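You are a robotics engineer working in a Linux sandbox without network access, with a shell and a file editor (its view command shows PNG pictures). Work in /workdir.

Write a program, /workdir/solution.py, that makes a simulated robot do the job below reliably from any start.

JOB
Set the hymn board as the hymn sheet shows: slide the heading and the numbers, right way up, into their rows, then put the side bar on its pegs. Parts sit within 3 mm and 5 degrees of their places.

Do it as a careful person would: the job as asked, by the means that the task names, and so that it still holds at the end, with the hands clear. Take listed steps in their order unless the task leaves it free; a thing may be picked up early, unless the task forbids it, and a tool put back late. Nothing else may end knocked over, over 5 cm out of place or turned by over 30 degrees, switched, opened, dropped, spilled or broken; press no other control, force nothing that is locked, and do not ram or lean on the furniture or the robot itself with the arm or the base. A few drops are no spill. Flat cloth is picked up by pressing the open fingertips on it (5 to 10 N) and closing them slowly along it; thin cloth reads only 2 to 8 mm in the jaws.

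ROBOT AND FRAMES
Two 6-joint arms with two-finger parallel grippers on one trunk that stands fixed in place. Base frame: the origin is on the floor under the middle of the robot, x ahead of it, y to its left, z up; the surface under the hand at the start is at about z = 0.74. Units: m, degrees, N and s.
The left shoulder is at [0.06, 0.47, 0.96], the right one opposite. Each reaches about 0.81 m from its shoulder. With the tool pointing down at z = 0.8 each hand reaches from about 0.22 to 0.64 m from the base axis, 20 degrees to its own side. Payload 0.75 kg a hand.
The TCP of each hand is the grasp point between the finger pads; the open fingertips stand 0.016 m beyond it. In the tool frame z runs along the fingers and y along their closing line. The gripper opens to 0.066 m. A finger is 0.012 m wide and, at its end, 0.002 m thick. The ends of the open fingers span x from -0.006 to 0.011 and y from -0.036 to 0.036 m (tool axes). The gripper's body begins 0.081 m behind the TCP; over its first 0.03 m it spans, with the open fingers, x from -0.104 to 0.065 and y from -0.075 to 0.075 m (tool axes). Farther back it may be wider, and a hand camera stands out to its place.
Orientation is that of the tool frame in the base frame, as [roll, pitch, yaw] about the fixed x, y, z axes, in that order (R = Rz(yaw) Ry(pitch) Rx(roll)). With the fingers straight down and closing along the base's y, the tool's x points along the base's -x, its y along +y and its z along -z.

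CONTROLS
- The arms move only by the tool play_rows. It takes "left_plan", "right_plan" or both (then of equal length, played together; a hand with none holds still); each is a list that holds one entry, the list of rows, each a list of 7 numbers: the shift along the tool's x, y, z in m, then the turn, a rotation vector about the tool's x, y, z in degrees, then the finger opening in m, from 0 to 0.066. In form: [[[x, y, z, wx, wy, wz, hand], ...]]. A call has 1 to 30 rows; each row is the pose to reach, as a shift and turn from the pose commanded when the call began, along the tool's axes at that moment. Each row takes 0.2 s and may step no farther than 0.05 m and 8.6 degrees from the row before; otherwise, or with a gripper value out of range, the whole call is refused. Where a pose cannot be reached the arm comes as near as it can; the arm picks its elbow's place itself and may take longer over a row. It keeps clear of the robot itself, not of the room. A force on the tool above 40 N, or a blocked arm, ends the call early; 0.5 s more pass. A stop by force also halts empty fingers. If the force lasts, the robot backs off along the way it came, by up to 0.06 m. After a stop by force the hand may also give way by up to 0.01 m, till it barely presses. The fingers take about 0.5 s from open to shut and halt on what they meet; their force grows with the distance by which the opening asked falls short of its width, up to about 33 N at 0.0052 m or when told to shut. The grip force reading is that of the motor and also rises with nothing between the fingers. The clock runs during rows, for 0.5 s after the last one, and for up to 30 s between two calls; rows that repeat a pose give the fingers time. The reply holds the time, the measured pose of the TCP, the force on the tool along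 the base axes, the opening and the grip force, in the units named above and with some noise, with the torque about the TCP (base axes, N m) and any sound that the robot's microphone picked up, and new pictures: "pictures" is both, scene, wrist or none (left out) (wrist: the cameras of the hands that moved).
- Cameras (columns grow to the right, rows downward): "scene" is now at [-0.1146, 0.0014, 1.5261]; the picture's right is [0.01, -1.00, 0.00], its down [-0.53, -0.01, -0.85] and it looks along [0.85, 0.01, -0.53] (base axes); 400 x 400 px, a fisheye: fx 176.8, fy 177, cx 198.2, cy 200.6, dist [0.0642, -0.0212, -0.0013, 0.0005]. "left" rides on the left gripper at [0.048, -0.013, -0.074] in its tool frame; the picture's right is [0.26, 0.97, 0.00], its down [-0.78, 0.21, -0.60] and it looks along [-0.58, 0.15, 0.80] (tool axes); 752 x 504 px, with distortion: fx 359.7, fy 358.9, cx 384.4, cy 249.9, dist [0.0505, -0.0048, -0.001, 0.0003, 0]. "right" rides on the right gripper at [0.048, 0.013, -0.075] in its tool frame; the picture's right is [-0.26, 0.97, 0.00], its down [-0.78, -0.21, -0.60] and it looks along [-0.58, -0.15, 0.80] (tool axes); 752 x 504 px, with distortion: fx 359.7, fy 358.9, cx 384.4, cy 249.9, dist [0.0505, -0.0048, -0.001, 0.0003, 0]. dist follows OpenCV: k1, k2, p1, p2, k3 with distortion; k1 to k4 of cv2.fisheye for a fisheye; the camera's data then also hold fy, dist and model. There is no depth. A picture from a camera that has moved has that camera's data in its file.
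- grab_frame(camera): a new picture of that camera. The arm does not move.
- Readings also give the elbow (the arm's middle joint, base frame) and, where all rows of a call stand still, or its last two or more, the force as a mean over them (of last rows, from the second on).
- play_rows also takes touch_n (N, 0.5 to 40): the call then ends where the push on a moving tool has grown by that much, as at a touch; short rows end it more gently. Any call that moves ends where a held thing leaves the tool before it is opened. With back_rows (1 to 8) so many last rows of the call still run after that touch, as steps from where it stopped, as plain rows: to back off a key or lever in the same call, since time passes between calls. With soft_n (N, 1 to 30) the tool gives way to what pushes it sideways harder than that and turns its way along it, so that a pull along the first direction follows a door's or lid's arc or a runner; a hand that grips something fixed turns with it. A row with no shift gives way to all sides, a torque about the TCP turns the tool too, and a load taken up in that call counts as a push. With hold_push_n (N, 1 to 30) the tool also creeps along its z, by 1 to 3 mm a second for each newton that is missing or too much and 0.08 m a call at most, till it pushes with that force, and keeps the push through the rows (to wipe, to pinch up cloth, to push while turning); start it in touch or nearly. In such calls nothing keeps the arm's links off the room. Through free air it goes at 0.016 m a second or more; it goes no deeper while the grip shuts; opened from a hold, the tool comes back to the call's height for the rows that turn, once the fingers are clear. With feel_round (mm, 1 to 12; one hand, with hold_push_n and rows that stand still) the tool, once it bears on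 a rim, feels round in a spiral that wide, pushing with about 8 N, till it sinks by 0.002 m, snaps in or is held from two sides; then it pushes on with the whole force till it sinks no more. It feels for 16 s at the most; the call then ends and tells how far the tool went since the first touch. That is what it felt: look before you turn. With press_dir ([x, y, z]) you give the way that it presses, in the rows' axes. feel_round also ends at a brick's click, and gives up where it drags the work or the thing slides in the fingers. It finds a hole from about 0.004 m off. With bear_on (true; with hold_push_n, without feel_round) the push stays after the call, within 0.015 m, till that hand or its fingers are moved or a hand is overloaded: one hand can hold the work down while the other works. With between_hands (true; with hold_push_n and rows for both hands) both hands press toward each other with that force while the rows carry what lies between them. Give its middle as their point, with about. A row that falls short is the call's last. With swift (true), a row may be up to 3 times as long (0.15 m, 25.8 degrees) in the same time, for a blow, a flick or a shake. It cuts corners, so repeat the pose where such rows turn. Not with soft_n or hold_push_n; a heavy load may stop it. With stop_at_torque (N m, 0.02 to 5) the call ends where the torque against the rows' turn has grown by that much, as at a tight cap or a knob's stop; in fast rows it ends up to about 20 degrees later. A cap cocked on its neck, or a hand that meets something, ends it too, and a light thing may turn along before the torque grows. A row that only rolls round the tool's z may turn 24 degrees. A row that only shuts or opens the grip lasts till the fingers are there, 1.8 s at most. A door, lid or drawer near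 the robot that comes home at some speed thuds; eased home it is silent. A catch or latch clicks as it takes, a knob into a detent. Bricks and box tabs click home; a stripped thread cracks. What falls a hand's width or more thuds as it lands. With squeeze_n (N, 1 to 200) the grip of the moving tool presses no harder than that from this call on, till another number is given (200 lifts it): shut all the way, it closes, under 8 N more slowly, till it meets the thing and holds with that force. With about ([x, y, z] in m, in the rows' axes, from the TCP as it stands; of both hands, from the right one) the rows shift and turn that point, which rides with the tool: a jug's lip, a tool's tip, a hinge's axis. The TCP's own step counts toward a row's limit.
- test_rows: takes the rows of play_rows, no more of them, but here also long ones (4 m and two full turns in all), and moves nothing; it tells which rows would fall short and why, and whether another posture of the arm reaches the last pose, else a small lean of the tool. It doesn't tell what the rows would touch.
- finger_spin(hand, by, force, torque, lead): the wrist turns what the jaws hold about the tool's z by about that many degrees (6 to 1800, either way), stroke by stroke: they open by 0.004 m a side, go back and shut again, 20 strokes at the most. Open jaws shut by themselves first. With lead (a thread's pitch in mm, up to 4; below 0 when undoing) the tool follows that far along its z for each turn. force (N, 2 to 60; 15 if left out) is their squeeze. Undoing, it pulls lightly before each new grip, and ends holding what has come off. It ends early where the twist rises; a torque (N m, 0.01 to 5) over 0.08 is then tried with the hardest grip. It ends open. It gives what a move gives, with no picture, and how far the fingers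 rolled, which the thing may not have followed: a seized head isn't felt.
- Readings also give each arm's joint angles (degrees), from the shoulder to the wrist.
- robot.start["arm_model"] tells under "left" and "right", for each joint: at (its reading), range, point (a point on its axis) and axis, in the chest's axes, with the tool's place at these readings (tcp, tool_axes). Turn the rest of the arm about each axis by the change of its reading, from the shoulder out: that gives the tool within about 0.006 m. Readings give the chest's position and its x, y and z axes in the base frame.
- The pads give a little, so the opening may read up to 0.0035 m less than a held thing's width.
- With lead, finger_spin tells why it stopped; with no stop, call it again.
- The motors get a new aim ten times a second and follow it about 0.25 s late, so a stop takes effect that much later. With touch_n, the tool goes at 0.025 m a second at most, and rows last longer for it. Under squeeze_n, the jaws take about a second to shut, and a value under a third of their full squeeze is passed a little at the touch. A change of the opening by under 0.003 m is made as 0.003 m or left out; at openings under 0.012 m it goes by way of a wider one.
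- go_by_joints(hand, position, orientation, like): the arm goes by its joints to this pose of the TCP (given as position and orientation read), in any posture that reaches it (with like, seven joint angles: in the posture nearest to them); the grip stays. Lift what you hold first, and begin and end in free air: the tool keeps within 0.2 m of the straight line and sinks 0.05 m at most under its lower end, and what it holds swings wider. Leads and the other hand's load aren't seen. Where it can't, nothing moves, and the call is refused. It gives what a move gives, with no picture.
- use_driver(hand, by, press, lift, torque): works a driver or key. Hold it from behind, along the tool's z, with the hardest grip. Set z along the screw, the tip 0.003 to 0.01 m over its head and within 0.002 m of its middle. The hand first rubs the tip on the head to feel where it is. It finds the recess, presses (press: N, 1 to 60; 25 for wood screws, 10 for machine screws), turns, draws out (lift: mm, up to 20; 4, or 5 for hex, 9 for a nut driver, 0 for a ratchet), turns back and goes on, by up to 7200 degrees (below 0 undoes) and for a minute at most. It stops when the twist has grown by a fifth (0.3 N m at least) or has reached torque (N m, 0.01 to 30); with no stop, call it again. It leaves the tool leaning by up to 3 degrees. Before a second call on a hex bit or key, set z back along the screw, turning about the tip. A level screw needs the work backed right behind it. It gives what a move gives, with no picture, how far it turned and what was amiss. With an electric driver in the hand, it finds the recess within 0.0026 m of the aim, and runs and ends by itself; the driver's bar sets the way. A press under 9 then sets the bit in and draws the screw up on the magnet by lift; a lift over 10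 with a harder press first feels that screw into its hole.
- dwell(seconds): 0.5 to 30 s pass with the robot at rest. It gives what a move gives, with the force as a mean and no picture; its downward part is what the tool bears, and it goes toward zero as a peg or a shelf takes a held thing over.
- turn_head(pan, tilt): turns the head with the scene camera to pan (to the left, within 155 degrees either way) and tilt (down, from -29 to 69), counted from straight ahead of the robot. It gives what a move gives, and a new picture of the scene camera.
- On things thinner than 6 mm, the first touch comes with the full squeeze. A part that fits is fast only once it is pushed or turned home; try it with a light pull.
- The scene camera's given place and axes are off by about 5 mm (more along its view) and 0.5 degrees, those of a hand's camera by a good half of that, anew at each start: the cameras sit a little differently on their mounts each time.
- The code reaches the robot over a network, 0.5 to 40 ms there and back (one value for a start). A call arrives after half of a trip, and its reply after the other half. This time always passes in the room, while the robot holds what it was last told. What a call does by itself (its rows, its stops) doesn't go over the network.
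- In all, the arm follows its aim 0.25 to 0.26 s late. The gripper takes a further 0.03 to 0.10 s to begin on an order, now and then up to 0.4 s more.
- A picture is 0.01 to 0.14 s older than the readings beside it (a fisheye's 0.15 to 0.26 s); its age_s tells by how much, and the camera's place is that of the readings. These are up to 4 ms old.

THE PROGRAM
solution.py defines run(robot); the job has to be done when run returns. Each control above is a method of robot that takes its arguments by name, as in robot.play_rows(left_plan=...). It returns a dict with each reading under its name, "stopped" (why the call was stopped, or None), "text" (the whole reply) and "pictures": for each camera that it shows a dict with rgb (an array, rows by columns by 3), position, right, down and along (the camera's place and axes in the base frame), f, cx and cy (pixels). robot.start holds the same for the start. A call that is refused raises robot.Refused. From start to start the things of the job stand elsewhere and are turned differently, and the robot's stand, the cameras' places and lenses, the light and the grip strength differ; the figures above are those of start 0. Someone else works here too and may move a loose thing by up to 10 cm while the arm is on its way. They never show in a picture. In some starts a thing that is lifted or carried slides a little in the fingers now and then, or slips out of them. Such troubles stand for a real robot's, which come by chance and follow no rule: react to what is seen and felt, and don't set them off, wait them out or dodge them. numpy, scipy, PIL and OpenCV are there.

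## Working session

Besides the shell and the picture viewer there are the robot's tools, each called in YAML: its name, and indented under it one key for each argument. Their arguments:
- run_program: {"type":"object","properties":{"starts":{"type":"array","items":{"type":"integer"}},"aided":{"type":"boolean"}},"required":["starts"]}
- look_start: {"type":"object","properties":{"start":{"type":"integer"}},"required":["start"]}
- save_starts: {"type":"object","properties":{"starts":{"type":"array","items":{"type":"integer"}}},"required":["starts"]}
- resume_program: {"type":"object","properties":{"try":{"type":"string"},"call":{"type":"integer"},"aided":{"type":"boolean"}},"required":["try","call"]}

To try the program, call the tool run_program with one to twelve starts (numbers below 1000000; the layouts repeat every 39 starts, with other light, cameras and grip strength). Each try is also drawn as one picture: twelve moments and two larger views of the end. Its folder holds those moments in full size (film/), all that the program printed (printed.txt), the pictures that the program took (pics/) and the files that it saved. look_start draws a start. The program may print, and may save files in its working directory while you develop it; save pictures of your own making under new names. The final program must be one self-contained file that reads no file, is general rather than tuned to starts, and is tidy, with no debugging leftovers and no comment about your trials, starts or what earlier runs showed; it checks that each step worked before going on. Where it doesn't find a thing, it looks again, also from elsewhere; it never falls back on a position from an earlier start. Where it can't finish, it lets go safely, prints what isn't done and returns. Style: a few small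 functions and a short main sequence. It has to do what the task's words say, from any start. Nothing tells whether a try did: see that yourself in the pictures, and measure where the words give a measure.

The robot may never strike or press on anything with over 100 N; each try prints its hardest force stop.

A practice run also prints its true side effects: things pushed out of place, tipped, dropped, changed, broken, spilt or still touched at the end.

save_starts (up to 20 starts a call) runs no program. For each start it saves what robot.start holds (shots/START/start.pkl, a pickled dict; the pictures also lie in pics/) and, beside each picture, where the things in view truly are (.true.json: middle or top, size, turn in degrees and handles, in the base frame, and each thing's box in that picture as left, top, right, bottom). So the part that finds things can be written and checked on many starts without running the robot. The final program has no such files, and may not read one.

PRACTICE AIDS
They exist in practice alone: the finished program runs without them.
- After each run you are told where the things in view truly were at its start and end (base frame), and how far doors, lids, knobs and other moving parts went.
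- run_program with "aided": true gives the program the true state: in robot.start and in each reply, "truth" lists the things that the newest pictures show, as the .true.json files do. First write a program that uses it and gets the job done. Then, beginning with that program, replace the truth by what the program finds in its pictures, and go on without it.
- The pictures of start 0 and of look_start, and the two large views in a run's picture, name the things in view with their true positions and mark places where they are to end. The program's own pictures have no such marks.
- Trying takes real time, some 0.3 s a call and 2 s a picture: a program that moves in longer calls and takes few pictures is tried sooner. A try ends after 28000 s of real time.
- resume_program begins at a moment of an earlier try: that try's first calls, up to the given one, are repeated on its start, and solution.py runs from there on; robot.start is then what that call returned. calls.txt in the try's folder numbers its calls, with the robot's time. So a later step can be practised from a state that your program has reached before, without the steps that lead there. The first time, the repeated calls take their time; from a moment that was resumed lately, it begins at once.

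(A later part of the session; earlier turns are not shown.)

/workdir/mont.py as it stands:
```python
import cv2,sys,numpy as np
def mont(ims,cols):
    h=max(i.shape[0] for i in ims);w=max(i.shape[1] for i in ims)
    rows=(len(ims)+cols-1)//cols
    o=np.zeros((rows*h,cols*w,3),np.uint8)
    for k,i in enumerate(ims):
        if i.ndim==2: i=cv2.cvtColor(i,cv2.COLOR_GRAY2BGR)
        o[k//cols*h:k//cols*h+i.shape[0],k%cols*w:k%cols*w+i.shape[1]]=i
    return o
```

View /workdir/v/a.png

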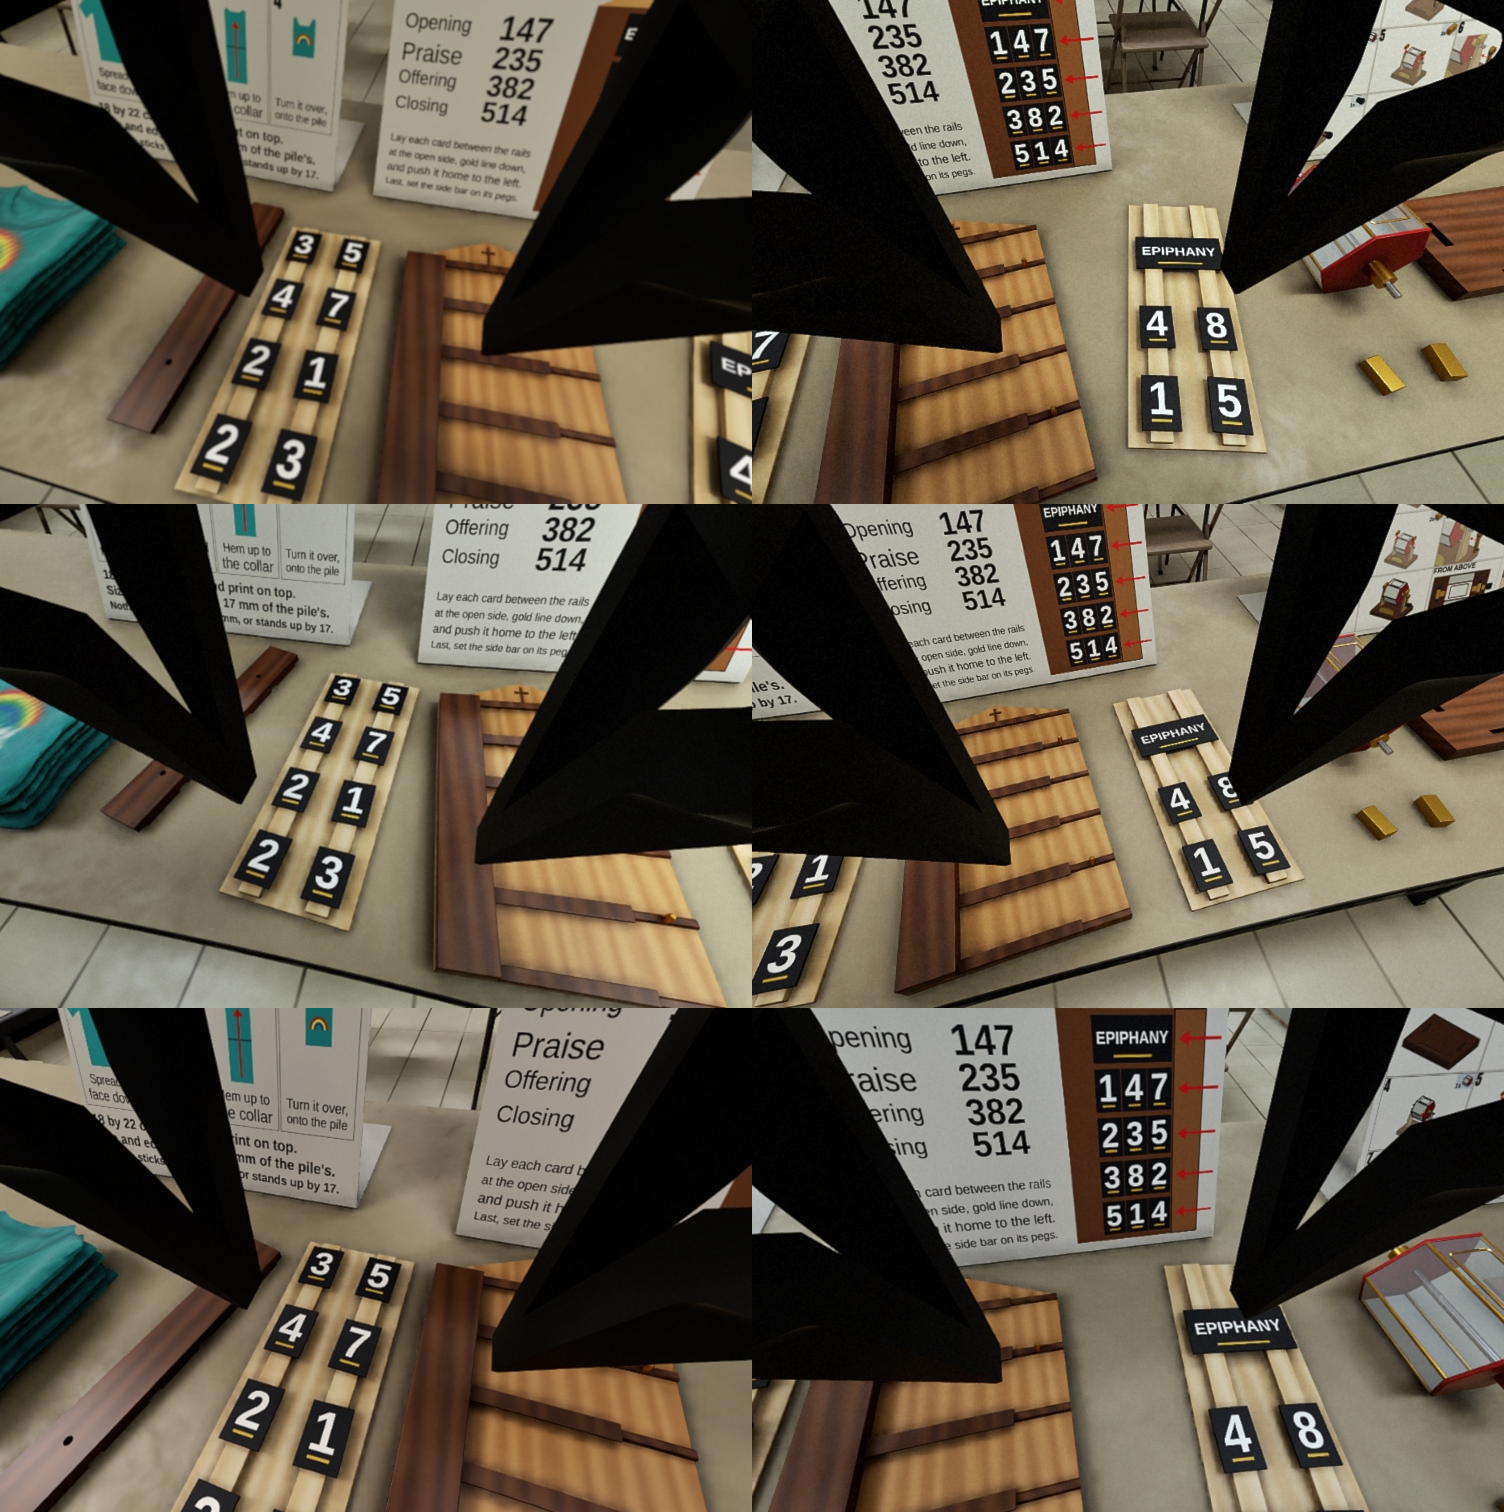

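View /workdir/v/b.png

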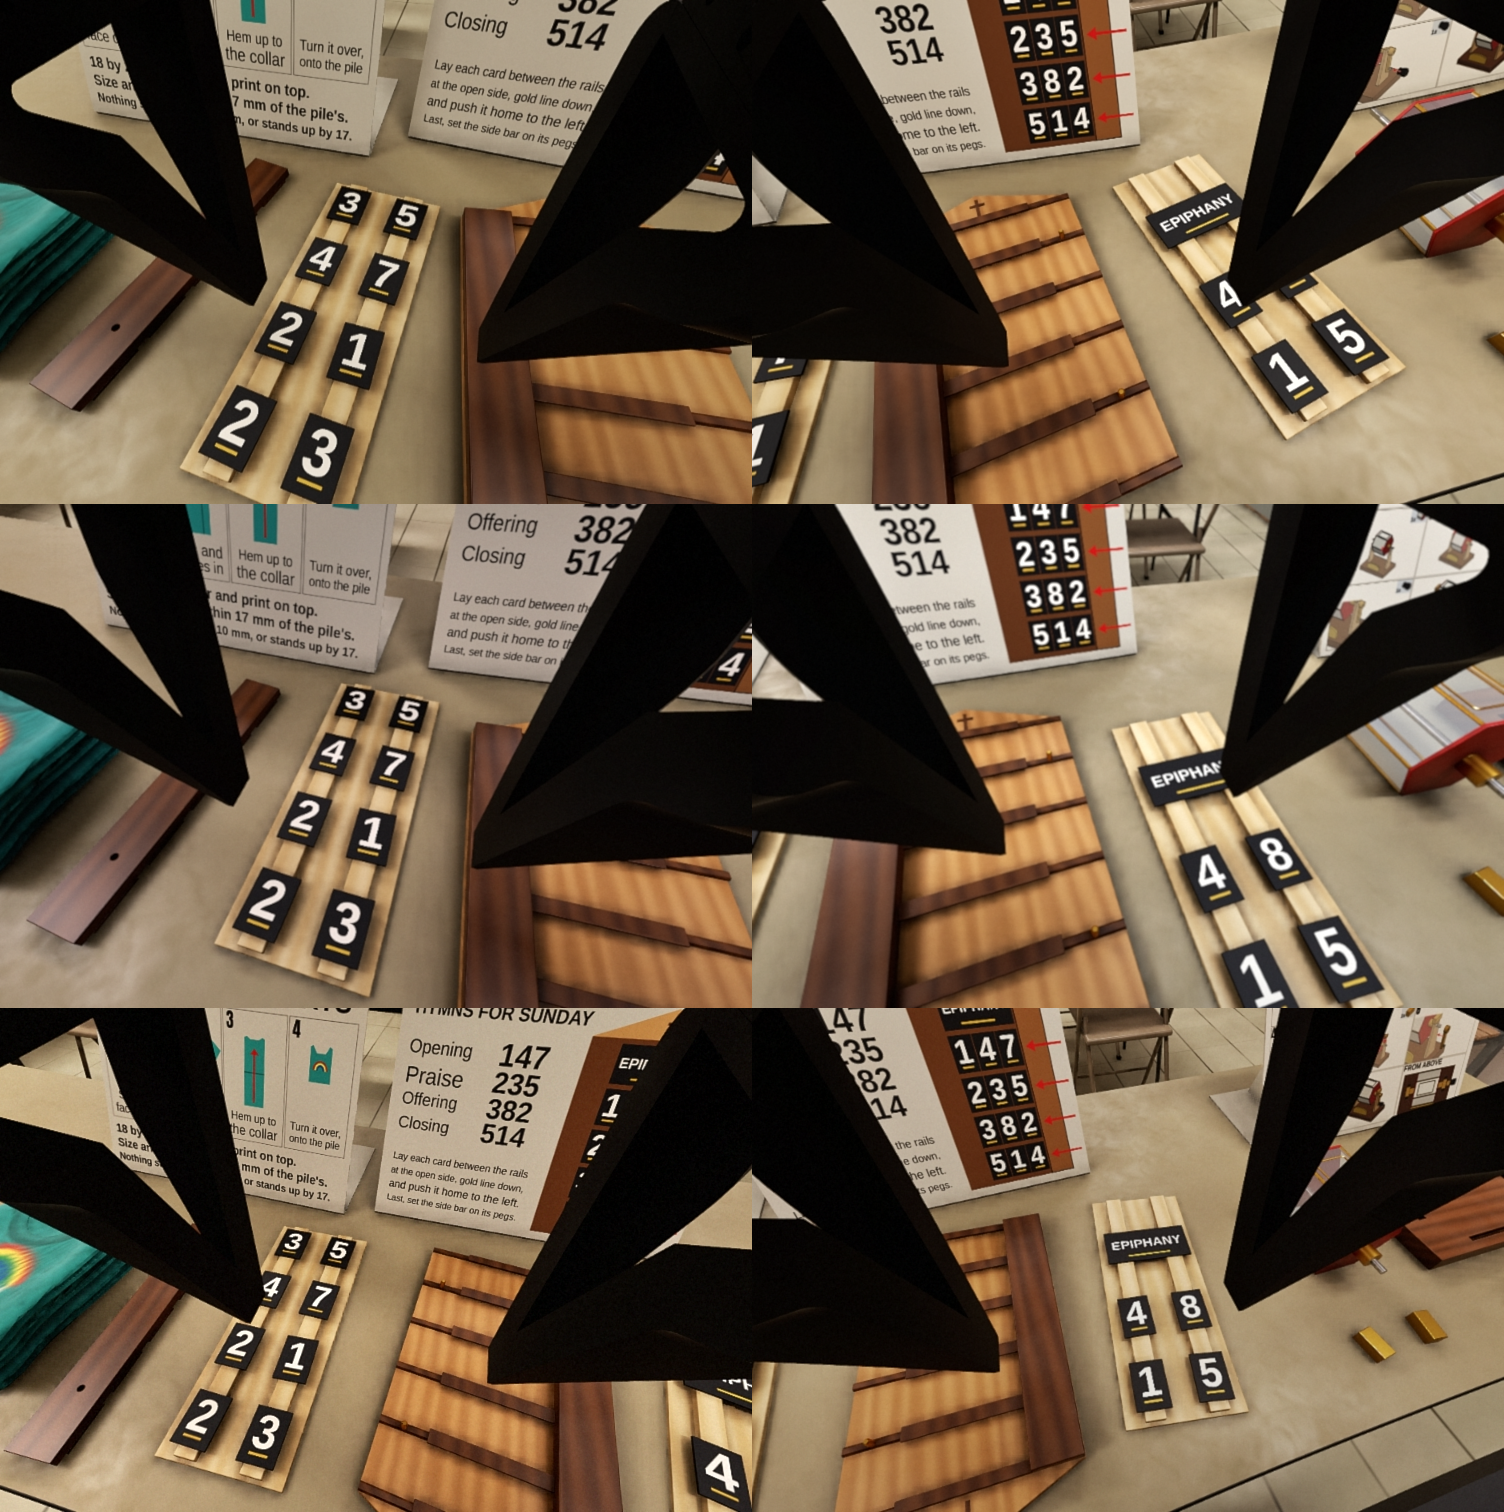

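```bash
cd /workdir; cat > solution.py <<'E'
import numpy as np, pickle, time
from scipy.spatial.transform import Rotation as Rot
def ori(yaw=0,tilt=0,side=0):
    R0=np.diag([-1.,1,-1])
    R=Rot.from_euler('z',yaw,degrees=True).as_matrix()@Rot.from_euler('x',side,degrees=True).as_matrix()@Rot.from_euler('y',-tilt,degrees=True).as_matrix()@R0
    return [float(v) for v in Rot.from_matrix(R).as_euler('xyz',degrees=True)]
def run(robot):
    log=[]
    def view(h,p,**k):
        t=time.time()
        try:
            r=robot.go_by_joints(hand=h,position=p,orientation=ori(**k))
        except robot.Refused as e:
            print('refused',p,k,e); return
        t1=time.time()
        g=robot.grab_frame(camera=h)
        print(h,p,k,r['text'][:400].replace('\n','; '),t1-t,time.time()-t1)
        log.append((h,p,k,r,g))
    print([a for a in dir(robot)])
    view('left',[0.40,0.35,0.95])
    view('right',[0.36,-0.02,0.98])
    view('right',[0.33,0.0,0.88])
    view('right',[0.30,-0.02,0.80])
    view('right',[0.38,-0.02,0.80])
    view('right',[0.36,0.0,0.81],yaw=60)
    view('right',[0.42,-0.03,0.81],yaw=80,tilt=30)
    view('right',[0.50,-0.03,0.81],tilt=35)
    view('right',[0.45,-0.12,0.85])
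    view('right',[0.352,-0.123,0.79])
    view('right',[0.40,-0.14,0.80],yaw=70,tilt=25)
    view('right',[0.36,-0.25,0.98])
    view('left',[0.36,0.46,0.86])
    view('left',[0.40,0.44,0.80],yaw=-70,tilt=30)
    view('left',[0.30,0.30,0.86])
    view('left',[0.34,0.08,0.90])
    view('left',[0.45,0.10,0.98],tilt=25,yaw=-10)
    r=robot.turn_head(pan=0,tilt=50)
    print(r['text'])
    print(g['text'],list(g.keys()))
    pickle.dump(log,open('log.pkl','wb'))
E
```

```text
(no output)
```

run_program:
  starts: [0]
  aided: true

```text
start 0: the program crashed; ended at 28 s after 35 calls; force stops 0; side effects: none; picture: runs/004_start0/film.png
truly, at the start (base frame, m): hymn board middle [0.448, 0.061, 0.754], turned -98.0 degrees; side bar middle [0.406, 0.461, 0.747], turned 85.0 degrees; number card middle [0.377, 0.265, 0.754], turned -87.0 degrees; number card middle [0.459, 0.333, 0.754], turned -91.0 degrees; number card middle [0.459, 0.265, 0.754], turned -91.0 degrees; number card middle [0.295, 0.333, 0.754], turned -92.0 degrees; number card middle [0.541, 0.333, 0.754], turned -89.0 degrees; number card middle [0.353, -0.191, 0.754], turned -91.0 degrees; number card middle [0.295, 0.265, 0.754], turned -90.0 degrees; number card middle [0.435, -0.19, 0.754], turned -88.0 degrees; number card middle [0.377, 0.333, 0.754], turned -90.0 degrees; number card middle [0.541, 0.265, 0.754], turned -91.0 degrees; number card middle [0.352, -0.123, 0.754], turned -89.0 degrees; number card middle [0.434, -0.122, 0.754], turned -87.0 degrees; heading card middle [0.541, -0.154, 0.754], turned -88.0 degrees; card rest middle [0.476, -0.155, 0.746], turned -89.0 degrees
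truly, at the end (base frame, m): hymn board middle [0.448, 0.061, 0.754], turned -98.0 degrees; side bar middle [0.406, 0.461, 0.747], turned 85.0 degrees; number card middle [0.377, 0.265, 0.754], turned -87.0 degrees; number card middle [0.459, 0.333, 0.754], turned -91.0 degrees; number card middle [0.459, 0.265, 0.754], turned -91.0 degrees; number card middle [0.295, 0.333, 0.754], turned -92.0 degrees; number card middle [0.541, 0.333, 0.754], turned -89.0 degrees; number card middle [0.353, -0.191, 0.754], turned -91.0 degrees; number card middle [0.295, 0.265, 0.754], turned -90.0 degrees; number card middle [0.435, -0.19, 0.754], turned -88.0 degrees; number card middle [0.377, 0.333, 0.754], turned -90.0 degrees; number card middle [0.541, 0.265, 0.754], turned -91.0 degrees; number card middle [0.352, -0.123, 0.754], turned -89.0 degrees; number card middle [0.434, -0.122, 0.754], turned -87.0 degrees; heading card middle [0.541, -0.154, 0.754], turned -88.0 degrees; brass keeper middle [0.297, -0.39, 0.748], turned -82.0 degrees
 0.3017, 0.8538]; left_orientation: [179.4, -0.9, -179.9]; left_contact_force: [4.9, -3.2, -3.4]; left_moment: [-0.17, -0.14, 0.02]; left_grip_width: 0.066; left_grasp_force: 0.1; left_joint angles: [35.1, 3.1, 0.0, 129.5, 0.1, 48.6, 35.1]; left_elbow: [0.1219, 0.4269, 1.2561]; right_position: [0.3569, -0.2513, 0.9672]; right_orientation: [-178.8, -1.7, -179.5]; right_conta 1.6400647163391113 0.9435539245605469
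left [0.34, 0.08, 0.9] {} time: 25.5; left_position: [0.3382, 0.0837, 0.8929]; left_orientation: [179.2, -0.6, 179.9]; left_contact_force: [-5.3, 7.2, -0.7]; left_moment: [-0.19, -0.09, -0.03]; left_grip_width: 0.066; left_grasp_force: 0.1; left_joint angles: [54.2, 28.9, 0.0, 80.8, 0.0, 71.4, 54.1]; left_elbow: [0.175, 0.3099, 1.1939]; right_position: [0.357, -0.2514, 0.9672]; right_orientation: [-178.8, -1.7, -179.6]; right_contact 1.0543055534362793 0.6793770790100098
left [0.45, 0.1, 0.98] {'tilt': 25, 'yaw': -10} time: 26.6; left_position: [0.4463, 0.1034, 0.9554]; left_orientation: [178.1, 22.0, 169.5]; left_contact_force: [0.9, -0.8, -3.8]; left_moment: [0.11, 0.17, 0.05]; left_grip_width: 0.066; left_grasp_force: 0.1; left_joint angles: [49.1, 25.5, 0.0, 76.9, -17.0, 62.3, 44.8]; left_elbow: [0.18, 0.3319, 1.2051]; right_position: [0.357, -0.2514, 0.9672]; right_orientation: [-178.8, -1.7, -179.6]; right_contact_f 0.6722261905670166 0.9461562633514404
time: 27.9
left_position: [0.4466, 0.1034, 0.9557]
left_orientation: [178.0, 22.1, 169.4]
left_contact_force: [0.6, -1.5, -2.8]
left_moment: [0.13, 0.15, 0.08]
left_grip_width: 0.066
left_grasp_force: 0.0
left_joint angles: [49.1, 25.5, 0.0, 76.9, -17.1, 62.3, 44.8]
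left_elbow: [0.18, 0.3319, 1.2051]
right_position: [0.357, -0.2514, 0.9672]
right_orientation: [-178.8, -1.7, -179.6]
right_contact_force: [-0.4, 0.0, -3.0]
right_moment: [0.07, -0.18, 0.02]
right_grip_width: 0.066
right_grasp_force: 0.1
right_joint angles: [36.3, 5.6, 0.0, 101.0, 0.0, 75.5, 35.8]
right_elbow: [0.1321, -0.417, 1.2532]
chest position: [-0.0001, 0.0001, 0.9601]
chest axes: [[1.0, 0.0, 0.0], [0.0, 1.0, 0.0], [0.0, 0.0, 1.0]]
head pan, tilt: [0.1, 50.0]
Traceback (most recent call last):
  File "solution.py", line 39, in run
    print(g['text'],list(g.keys()))
          ^
NameError: name 'g' is not defined
```

```bash
cd /workdir; ls runs/004_start0 runs/004_start0/pics | head -80; cat runs/004_start0/calls.txt | head; cut -c1-260 runs/004_start0/printed.txt | head -20; python3 -c "
import cv2,glob
from mont import mont
fs=sorted(glob.glob('runs/004_start0/pics/*.png'))
fs=[f for f in fs if 'scene' not in f and '/000_' not in f]
print(fs)
ims=[cv2.rotate(cv2.imread(f),cv2.ROTATE_180) for f in fs]
cv2.imwrite('v/a.png',mont(ims[:6],2))
cv2.imwrite('v/b.png',mont(ims[6:12],2))
cv2.imwrite('v/c.png',mont(ims[12:],2))
"
```

```text
runs/004_start0:
calls.txt
film
film.png
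pics
printed.txt
solution.py

runs/004_start0/pics:
000_left.json
000_left.png
000_right.json
000_right.png
000_scene.json
000_scene.png
002_left.json
002_left.png
004_right.json
004_right.png
006_right.json
006_right.png
008_right.json
008_right.png
011_right.json
011_right.png
013_right.json
013_right.png
015_right.json
015_right.png
018_right.json
018_right.png
020_right.json
020_right.png
022_right.json
022_right.png
024_right.json
024_right.png
027_right.json
027_right.png
029_left.json
029_left.png
031_left.json
031_left.png
034_left.json
034_left.png
036_left.json
036_left.png
038_left.json
038_left.png
039_scene.json
039_scene.png
1 1.2 s go_by_joints
2 1.2 s grab_frame
3 2.3 s go_by_joints
4 2.3 s grab_frame
5 3.4 s go_by_joints
6 3.4 s grab_frame
7 4.5 s go_by_joints
8 4.5 s grab_frame
9 5.6 s go_by_joints
10 5.6 s grab_frame
['Refused', '__class__', '__copy__', '__deepcopy__', '__delattr__', '__dict__', '__dir__', '__doc__', '__eq__', '__firstlineno__', '__format__', '__ge__', '__getattr__', '__getattribute__', '__getstate__', '__gt__', '__hash__', '__init__', '__init_subclass__',
left [0.4, 0.35, 0.95] {} time: 1.2; left_position: [0.3988, 0.3494, 0.949]; left_orientation: [179.8, -0.2, -180.0]; left_contact_force: [2.6, -0.7, 2.7]; left_moment: [0.05, 0.17, 0.0]; left_grip_width: 0.066; left_grasp_force: 0.0; left_joint angles: [19.7,
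right [0.36, -0.02, 0.98] {} time: 2.3; left_position: [0.3986, 0.3495, 0.9485]; left_orientation: [179.8, -0.2, -180.0]; left_contact_force: [1.4, -1.1, 3.1]; left_moment: [0.05, 0.25, -0.02]; left_grip_width: 0.066; left_grasp_force: 0.1; left_joint angles: 
right [0.33, 0.0, 0.88] {} time: 3.4; left_position: [0.3986, 0.3495, 0.9485]; left_orientation: [179.8, -0.2, -180.0]; left_contact_force: [1.8, -0.2, 2.4]; left_moment: [0.08, 0.21, 0.02]; left_grip_width: 0.066; left_grasp_force: 0.1; left_joint angles: [19
right [0.3, -0.02, 0.8] {} time: 4.5; left_position: [0.3986, 0.3495, 0.9485]; left_orientation: [179.8, -0.2, -180.0]; left_contact_force: [1.5, -1.1, 3.0]; left_moment: [0.03, 0.22, 0.0]; left_grip_width: 0.066; left_grasp_force: 0.0; left_joint angles: [19.
right [0.38, -0.02, 0.8] {} time: 5.6; left_position: [0.3986, 0.3495, 0.9485]; left_orientation: [179.8, -0.2, -180.0]; left_contact_force: [1.0, -1.4, 3.1]; left_moment: [0.08, 0.18, 0.01]; left_grip_width: 0.066; left_grasp_force: 0.1; left_joint angles: [1
right [0.36, 0.0, 0.81] {'yaw': 60} time: 7.0; left_position: [0.3986, 0.3495, 0.9485]; left_orientation: [179.8, -0.2, -180.0]; left_contact_force: [2.2, -0.7, 3.1]; left_moment: [0.04, 0.21, -0.03]; left_grip_width: 0.066; left_grasp_force: 0.1; left_joint a
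right [0.42, -0.03, 0.81] {'yaw': 80, 'tilt': 30} time: 8.5; left_position: [0.3986, 0.3495, 0.9485]; left_orientation: [179.8, -0.2, -180.0]; left_contact_force: [1.9, 0.5, 2.9]; left_moment: [0.04, 0.23, 0.01]; left_grip_width: 0.066; left_grasp_force: 0.0; 
right [0.5, -0.03, 0.81] {'tilt': 35} time: 10.9; left_position: [0.3986, 0.3495, 0.9485]; left_orientation: [179.8, -0.2, -180.0]; left_contact_force: [2.2, -0.7, 2.8]; left_moment: [0.05, 0.21, 0.02]; left_grip_width: 0.066; left_grasp_force: 0.1; left_joint
right [0.45, -0.12, 0.85] {} time: 12.4; left_position: [0.3986, 0.3495, 0.9485]; left_orientation: [179.8, -0.2, -180.0]; left_contact_force: [1.4, -0.3, 3.4]; left_moment: [0.08, 0.21, 0.02]; left_grip_width: 0.066; left_grasp_force: 0.2; left_joint angles: 
right [0.352, -0.123, 0.79] {} time: 13.6; left_position: [0.3986, 0.3495, 0.9485]; left_orientation: [179.8, -0.2, -180.0]; left_contact_force: [1.5, -0.5, 2.5]; left_moment: [0.1, 0.23, 0.02]; left_grip_width: 0.066; left_grasp_force: 0.0; left_joint angles:
right [0.4, -0.14, 0.8] {'yaw': 70, 'tilt': 25} time: 15.7; left_position: [0.3986, 0.3495, 0.9485]; left_orientation: [179.8, -0.2, -180.0]; left_contact_force: [1.6, -0.7, 3.8]; left_moment: [0.06, 0.21, -0.01]; left_grip_width: 0.066; left_grasp_force: 0.0;
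right [0.36, -0.25, 0.98] {} time: 17.6; left_position: [0.3986, 0.3495, 0.9485]; left_orientation: [179.8, -0.2, -180.0]; left_contact_force: [1.2, -0.9, 2.3]; left_moment: [0.08, 0.22, 0.02]; left_grip_width: 0.066; left_grasp_force: 0.1; left_joint angles: 
left [0.36, 0.46, 0.86] {} time: 18.8; left_position: [0.358, 0.4592, 0.8546]; left_orientation: [180.0, -1.2, 180.0]; left_contact_force: [8.0, -0.8, -2.9]; left_moment: [-0.04, 0.16, 0.03]; left_grip_width: 0.066; left_grasp_force: 0.1; left_joint angles: [2
left [0.4, 0.44, 0.8] {'yaw': -70, 'tilt': 30} time: 21.1; left_position: [0.3992, 0.4388, 0.7993]; left_orientation: [-179.8, 30.1, 109.9]; left_contact_force: [1.8, 0.2, 3.0]; left_moment: [-0.1, 0.11, -0.15]; left_grip_width: 0.066; left_grasp_force: 0.0; l
left [0.3, 0.3, 0.86] {} time: 23.9; left_position: [0.2992, 0.3017, 0.8538]; left_orientation: [179.4, -0.9, -179.9]; left_contact_force: [4.9, -3.2, -3.4]; left_moment: [-0.17, -0.14, 0.02]; left_grip_width: 0.066; left_grasp_force: 0.1; left_joint angles: [
left [0.34, 0.08, 0.9] {} time: 25.5; left_position: [0.3382, 0.0837, 0.8929]; left_orientation: [179.2, -0.6, 179.9]; left_contact_force: [-5.3, 7.2, -0.7]; left_moment: [-0.19, -0.09, -0.03]; left_grip_width: 0.066; left_grasp_force: 0.1; left_joint angles: 
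left [0.45, 0.1, 0.98] {'tilt': 25, 'yaw': -10} time: 26.6; left_position: [0.4463, 0.1034, 0.9554]; left_orientation: [178.1, 22.0, 169.5]; left_contact_force: [0.9, -0.8, -3.8]; left_moment: [0.11, 0.17, 0.05]; left_grip_width: 0.066; left_grasp_force: 0.1; 
time: 27.9
left_position: [0.4466, 0.1034, 0.9557]
['runs/004_start0/pics/002_left.png', 'runs/004_start0/pics/004_right.png', 'runs/004_start0/pics/006_right.png', 'runs/004_start0/pics/008_right.png', 'runs/004_start0/pics/011_right.png', 'runs/004_start0/pics/013_right.png', 'runs/004_start0/pics/015_right.png', 'runs/004_start0/pics/018_right.png', 'runs/004_start0/pics/020_right.png', 'runs/004_start0/pics/022_right.png', 'runs/004_start0/pics/024_right.png', 'runs/004_start0/pics/027_right.png', 'runs/004_start0/pics/029_left.png', 'runs/004_start0/pics/031_left.png', 'runs/004_start0/pics/034_left.png', 'runs/004_start0/pics/036_left.png', 'runs/004_start0/pics/038_left.png']
```

View /workdir/v/a.png

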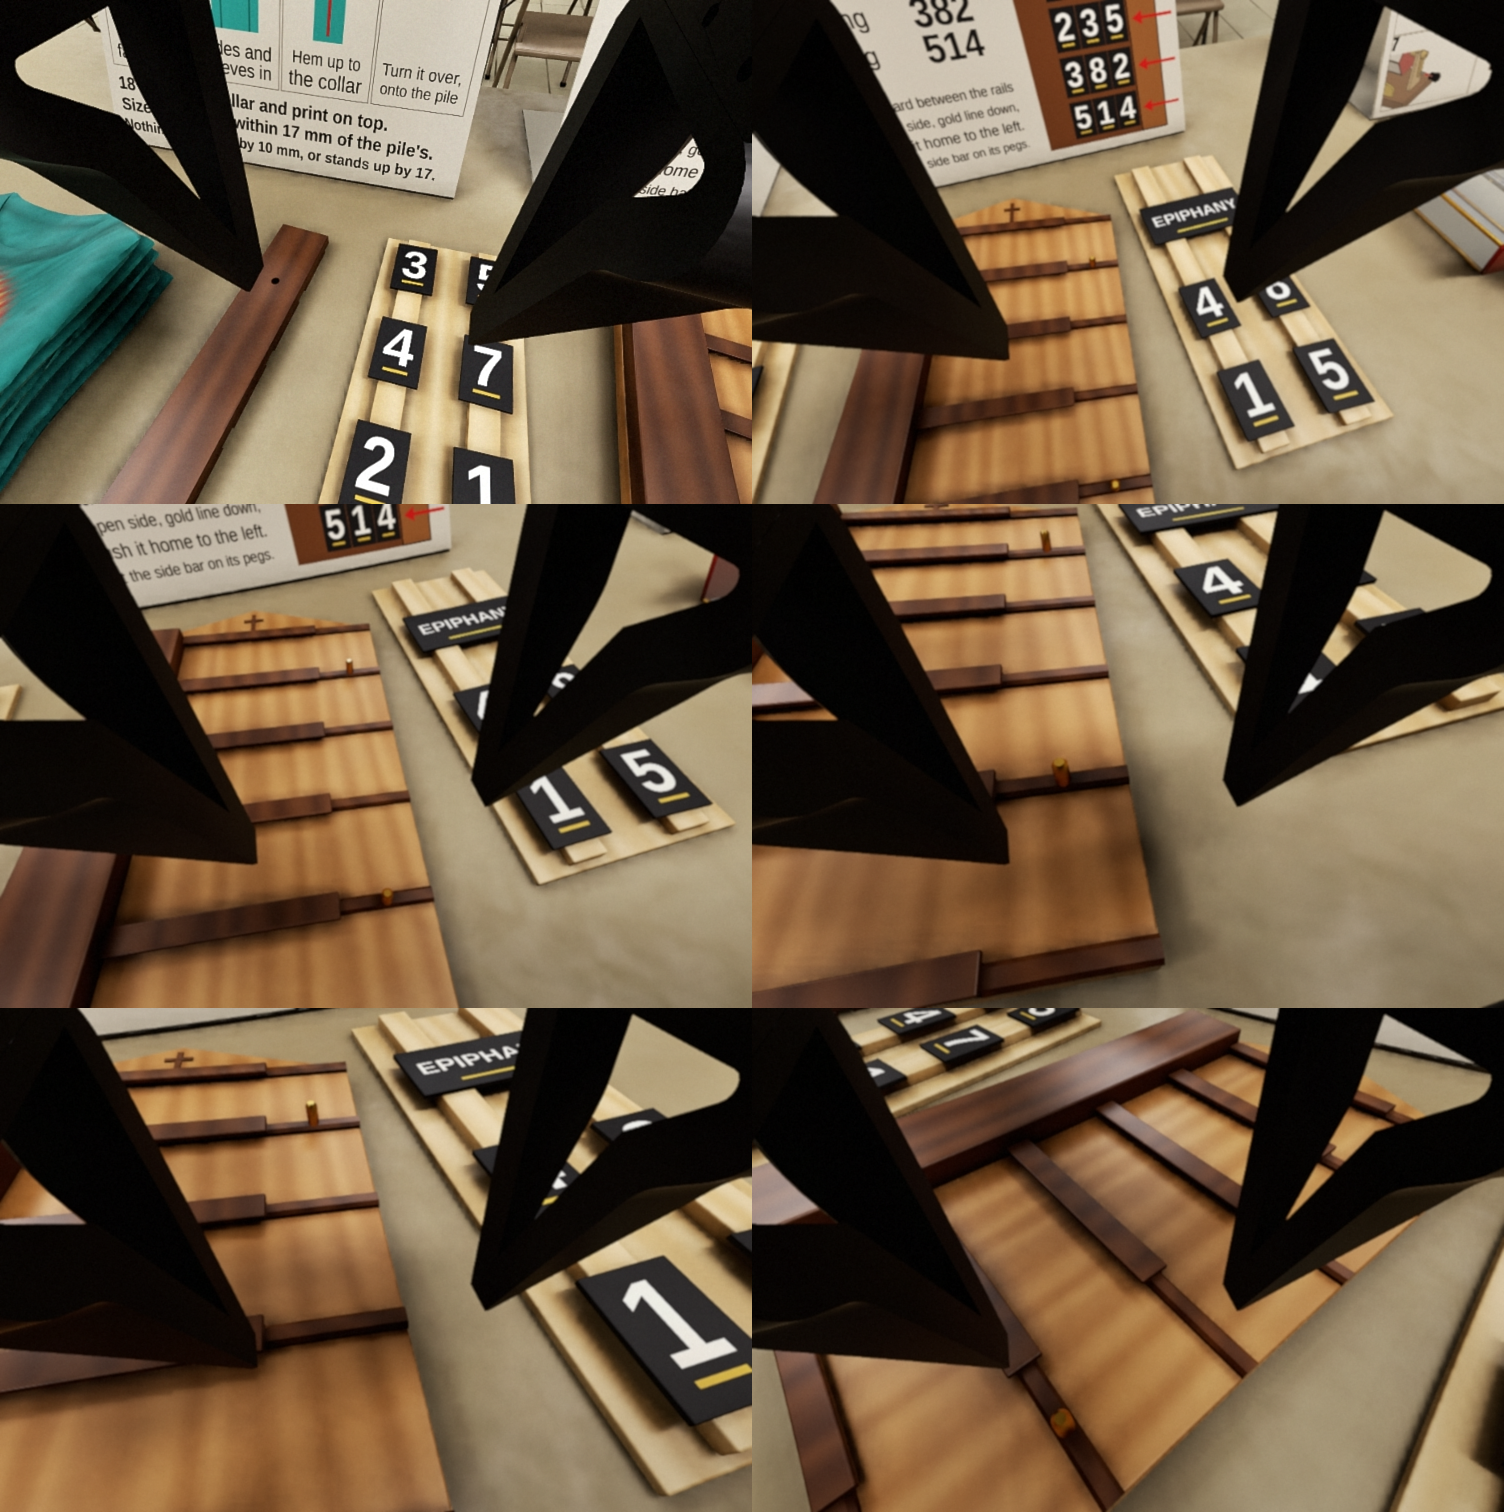

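View /workdir/v/b.png

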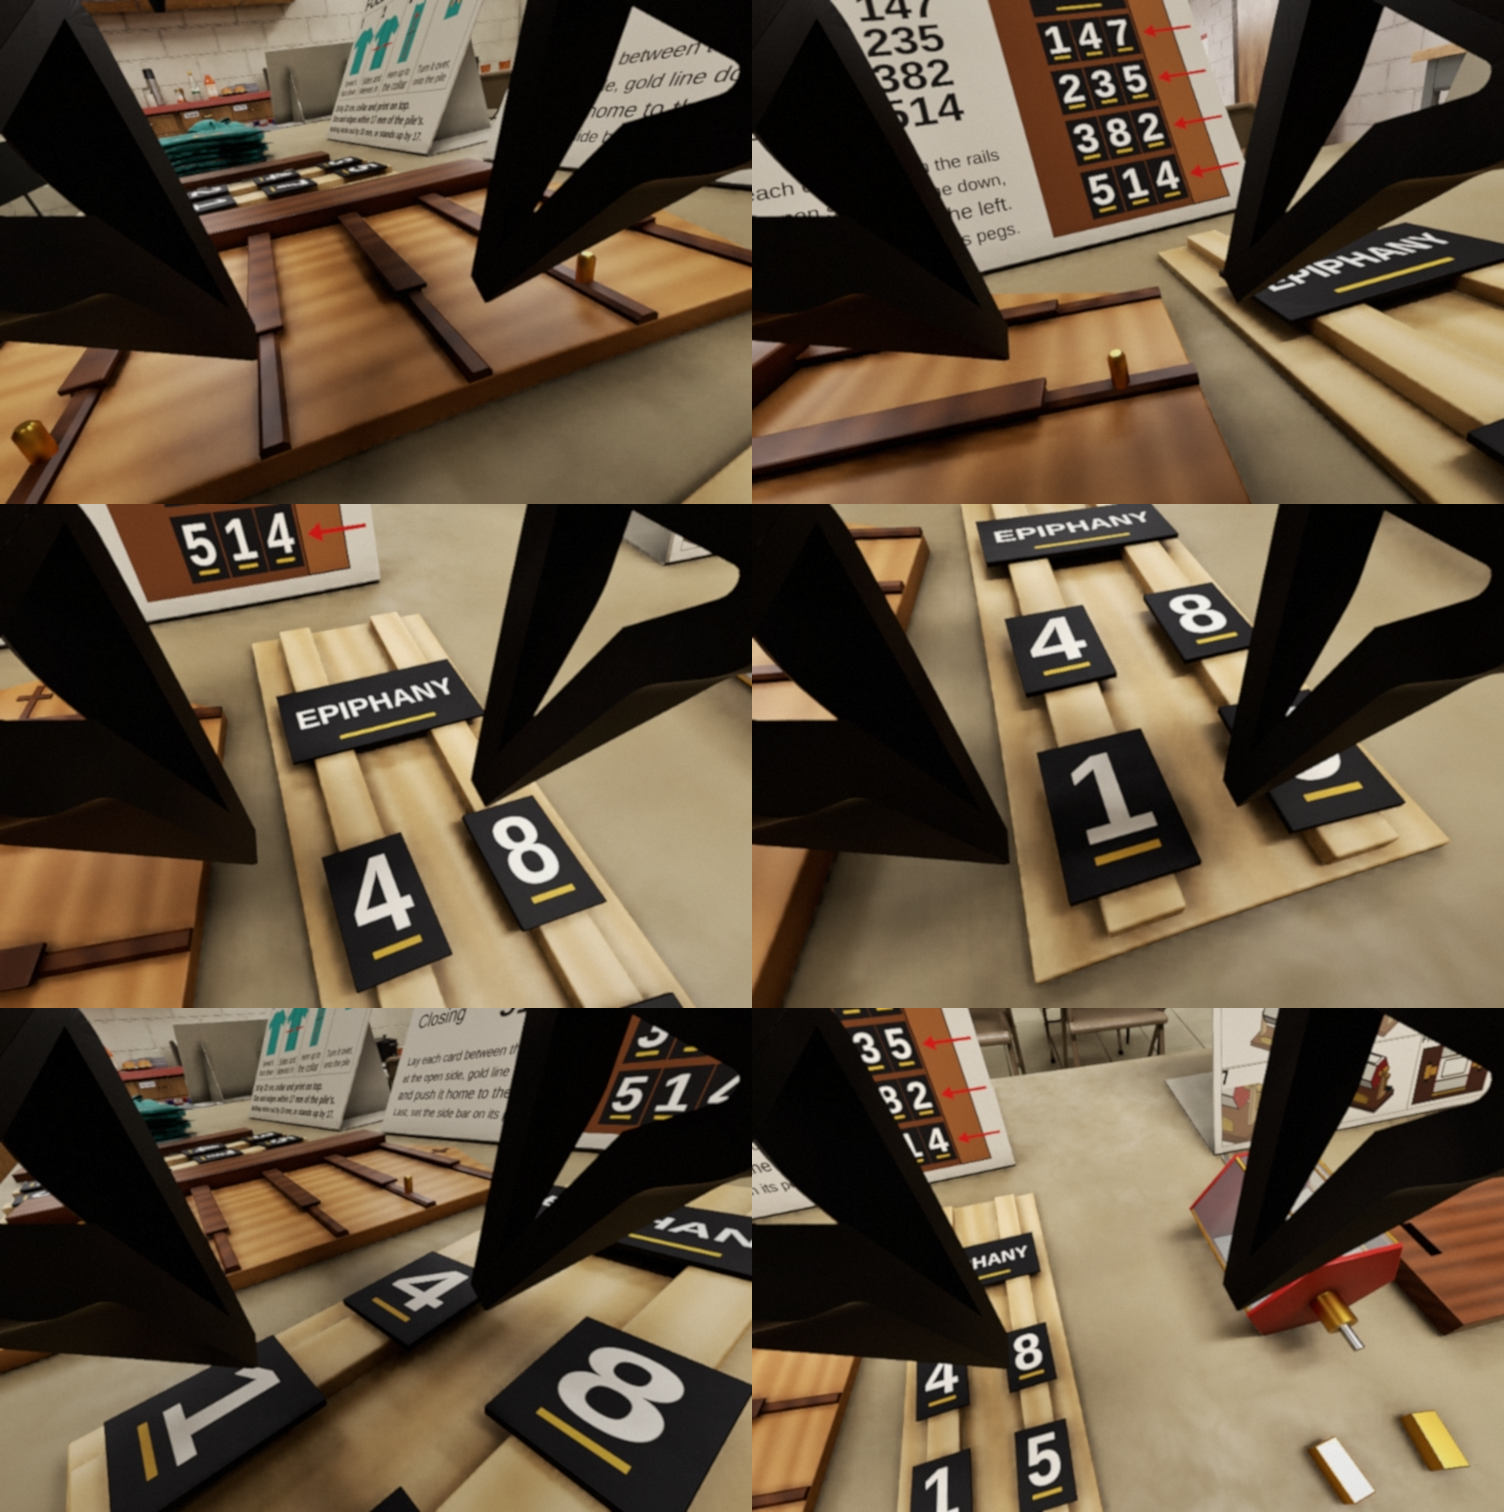

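View /workdir/v/c.png

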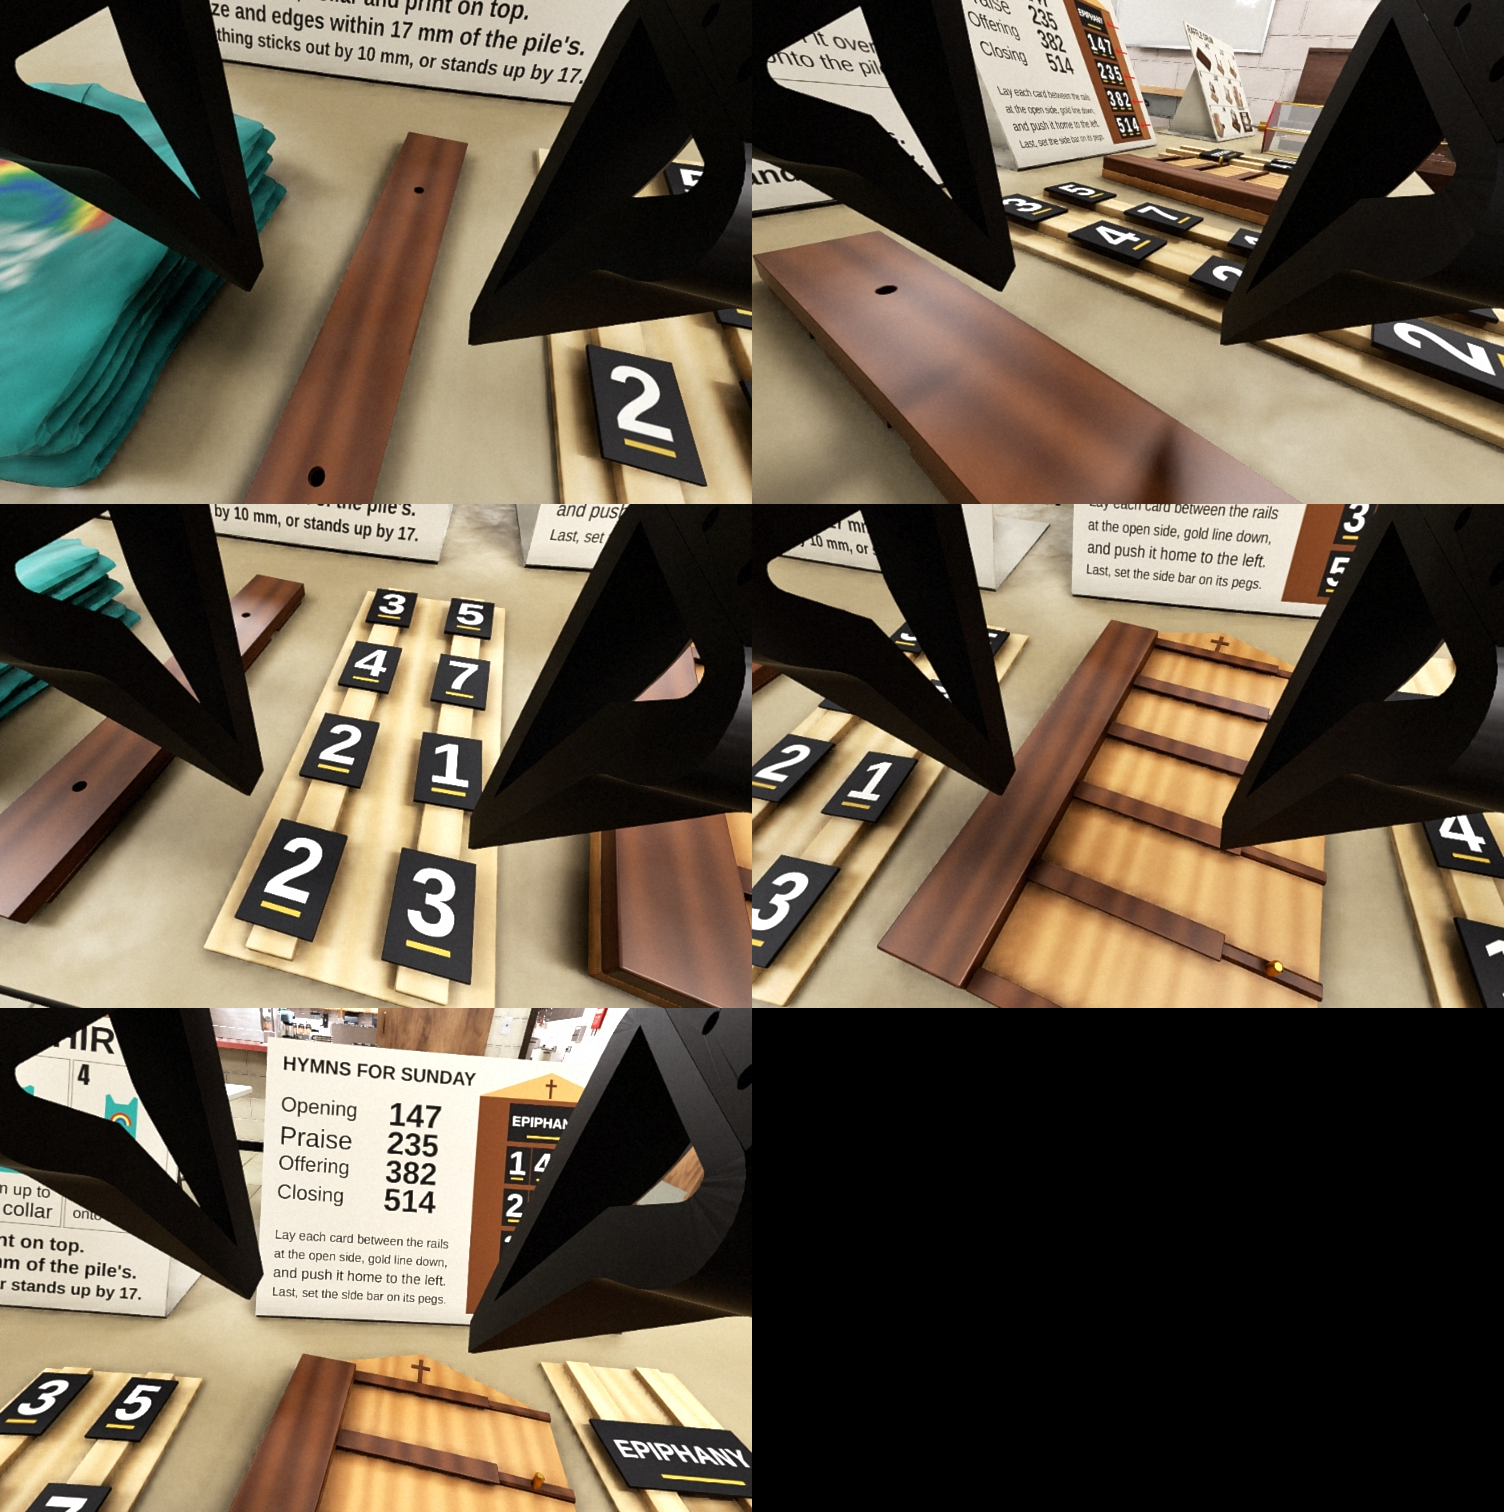

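```bash
cd /workdir; fc-list 2>/dev/null | head; find / -iname "*.ttf" -o -iname "*.otf" 2>/dev/null | grep -v ^/proc | head; cat runs/004_start0/pics/015_right.json; python3 -c "
import cv2
from mont import mont
def c(f,x,y,w,h,s): return cv2.resize(cv2.rotate(cv2.imread('runs/004_start0/pics/'+f),cv2.ROTATE_180)[y:y+h,x:x+w],None,fx=s,fy=s,interpolation=cv2.INTER_CUBIC)
import numpy as np
g=lambda i:(255*(i/255.)**0.6).astype(np.uint8)
cv2.imwrite('v/a.png',g(mont([c('015_right.png',0,250,330,250,2.2),c('015_right.png',330,170,350,250,2.2),c('031_left.png',0,200,330,300,2.0),c('034_left.png',0,50,330,380,1.6)],2)))
"
```

```text
{"position": [0.3906, -0.1088, 0.8329], "right": [-0.913, 0.3836, 0.1389], "down": [0.2864, 0.3602, 0.8878], "along": [0.2904, 0.8504, -0.4387], "f": 359.7, "cx": 384.4, "cy": 249.9, "fy": 358.9, "dist": [0.0505, -0.0048, -0.001, 0.0003, 0], "model": "radial", "age_s": 0.016}
```

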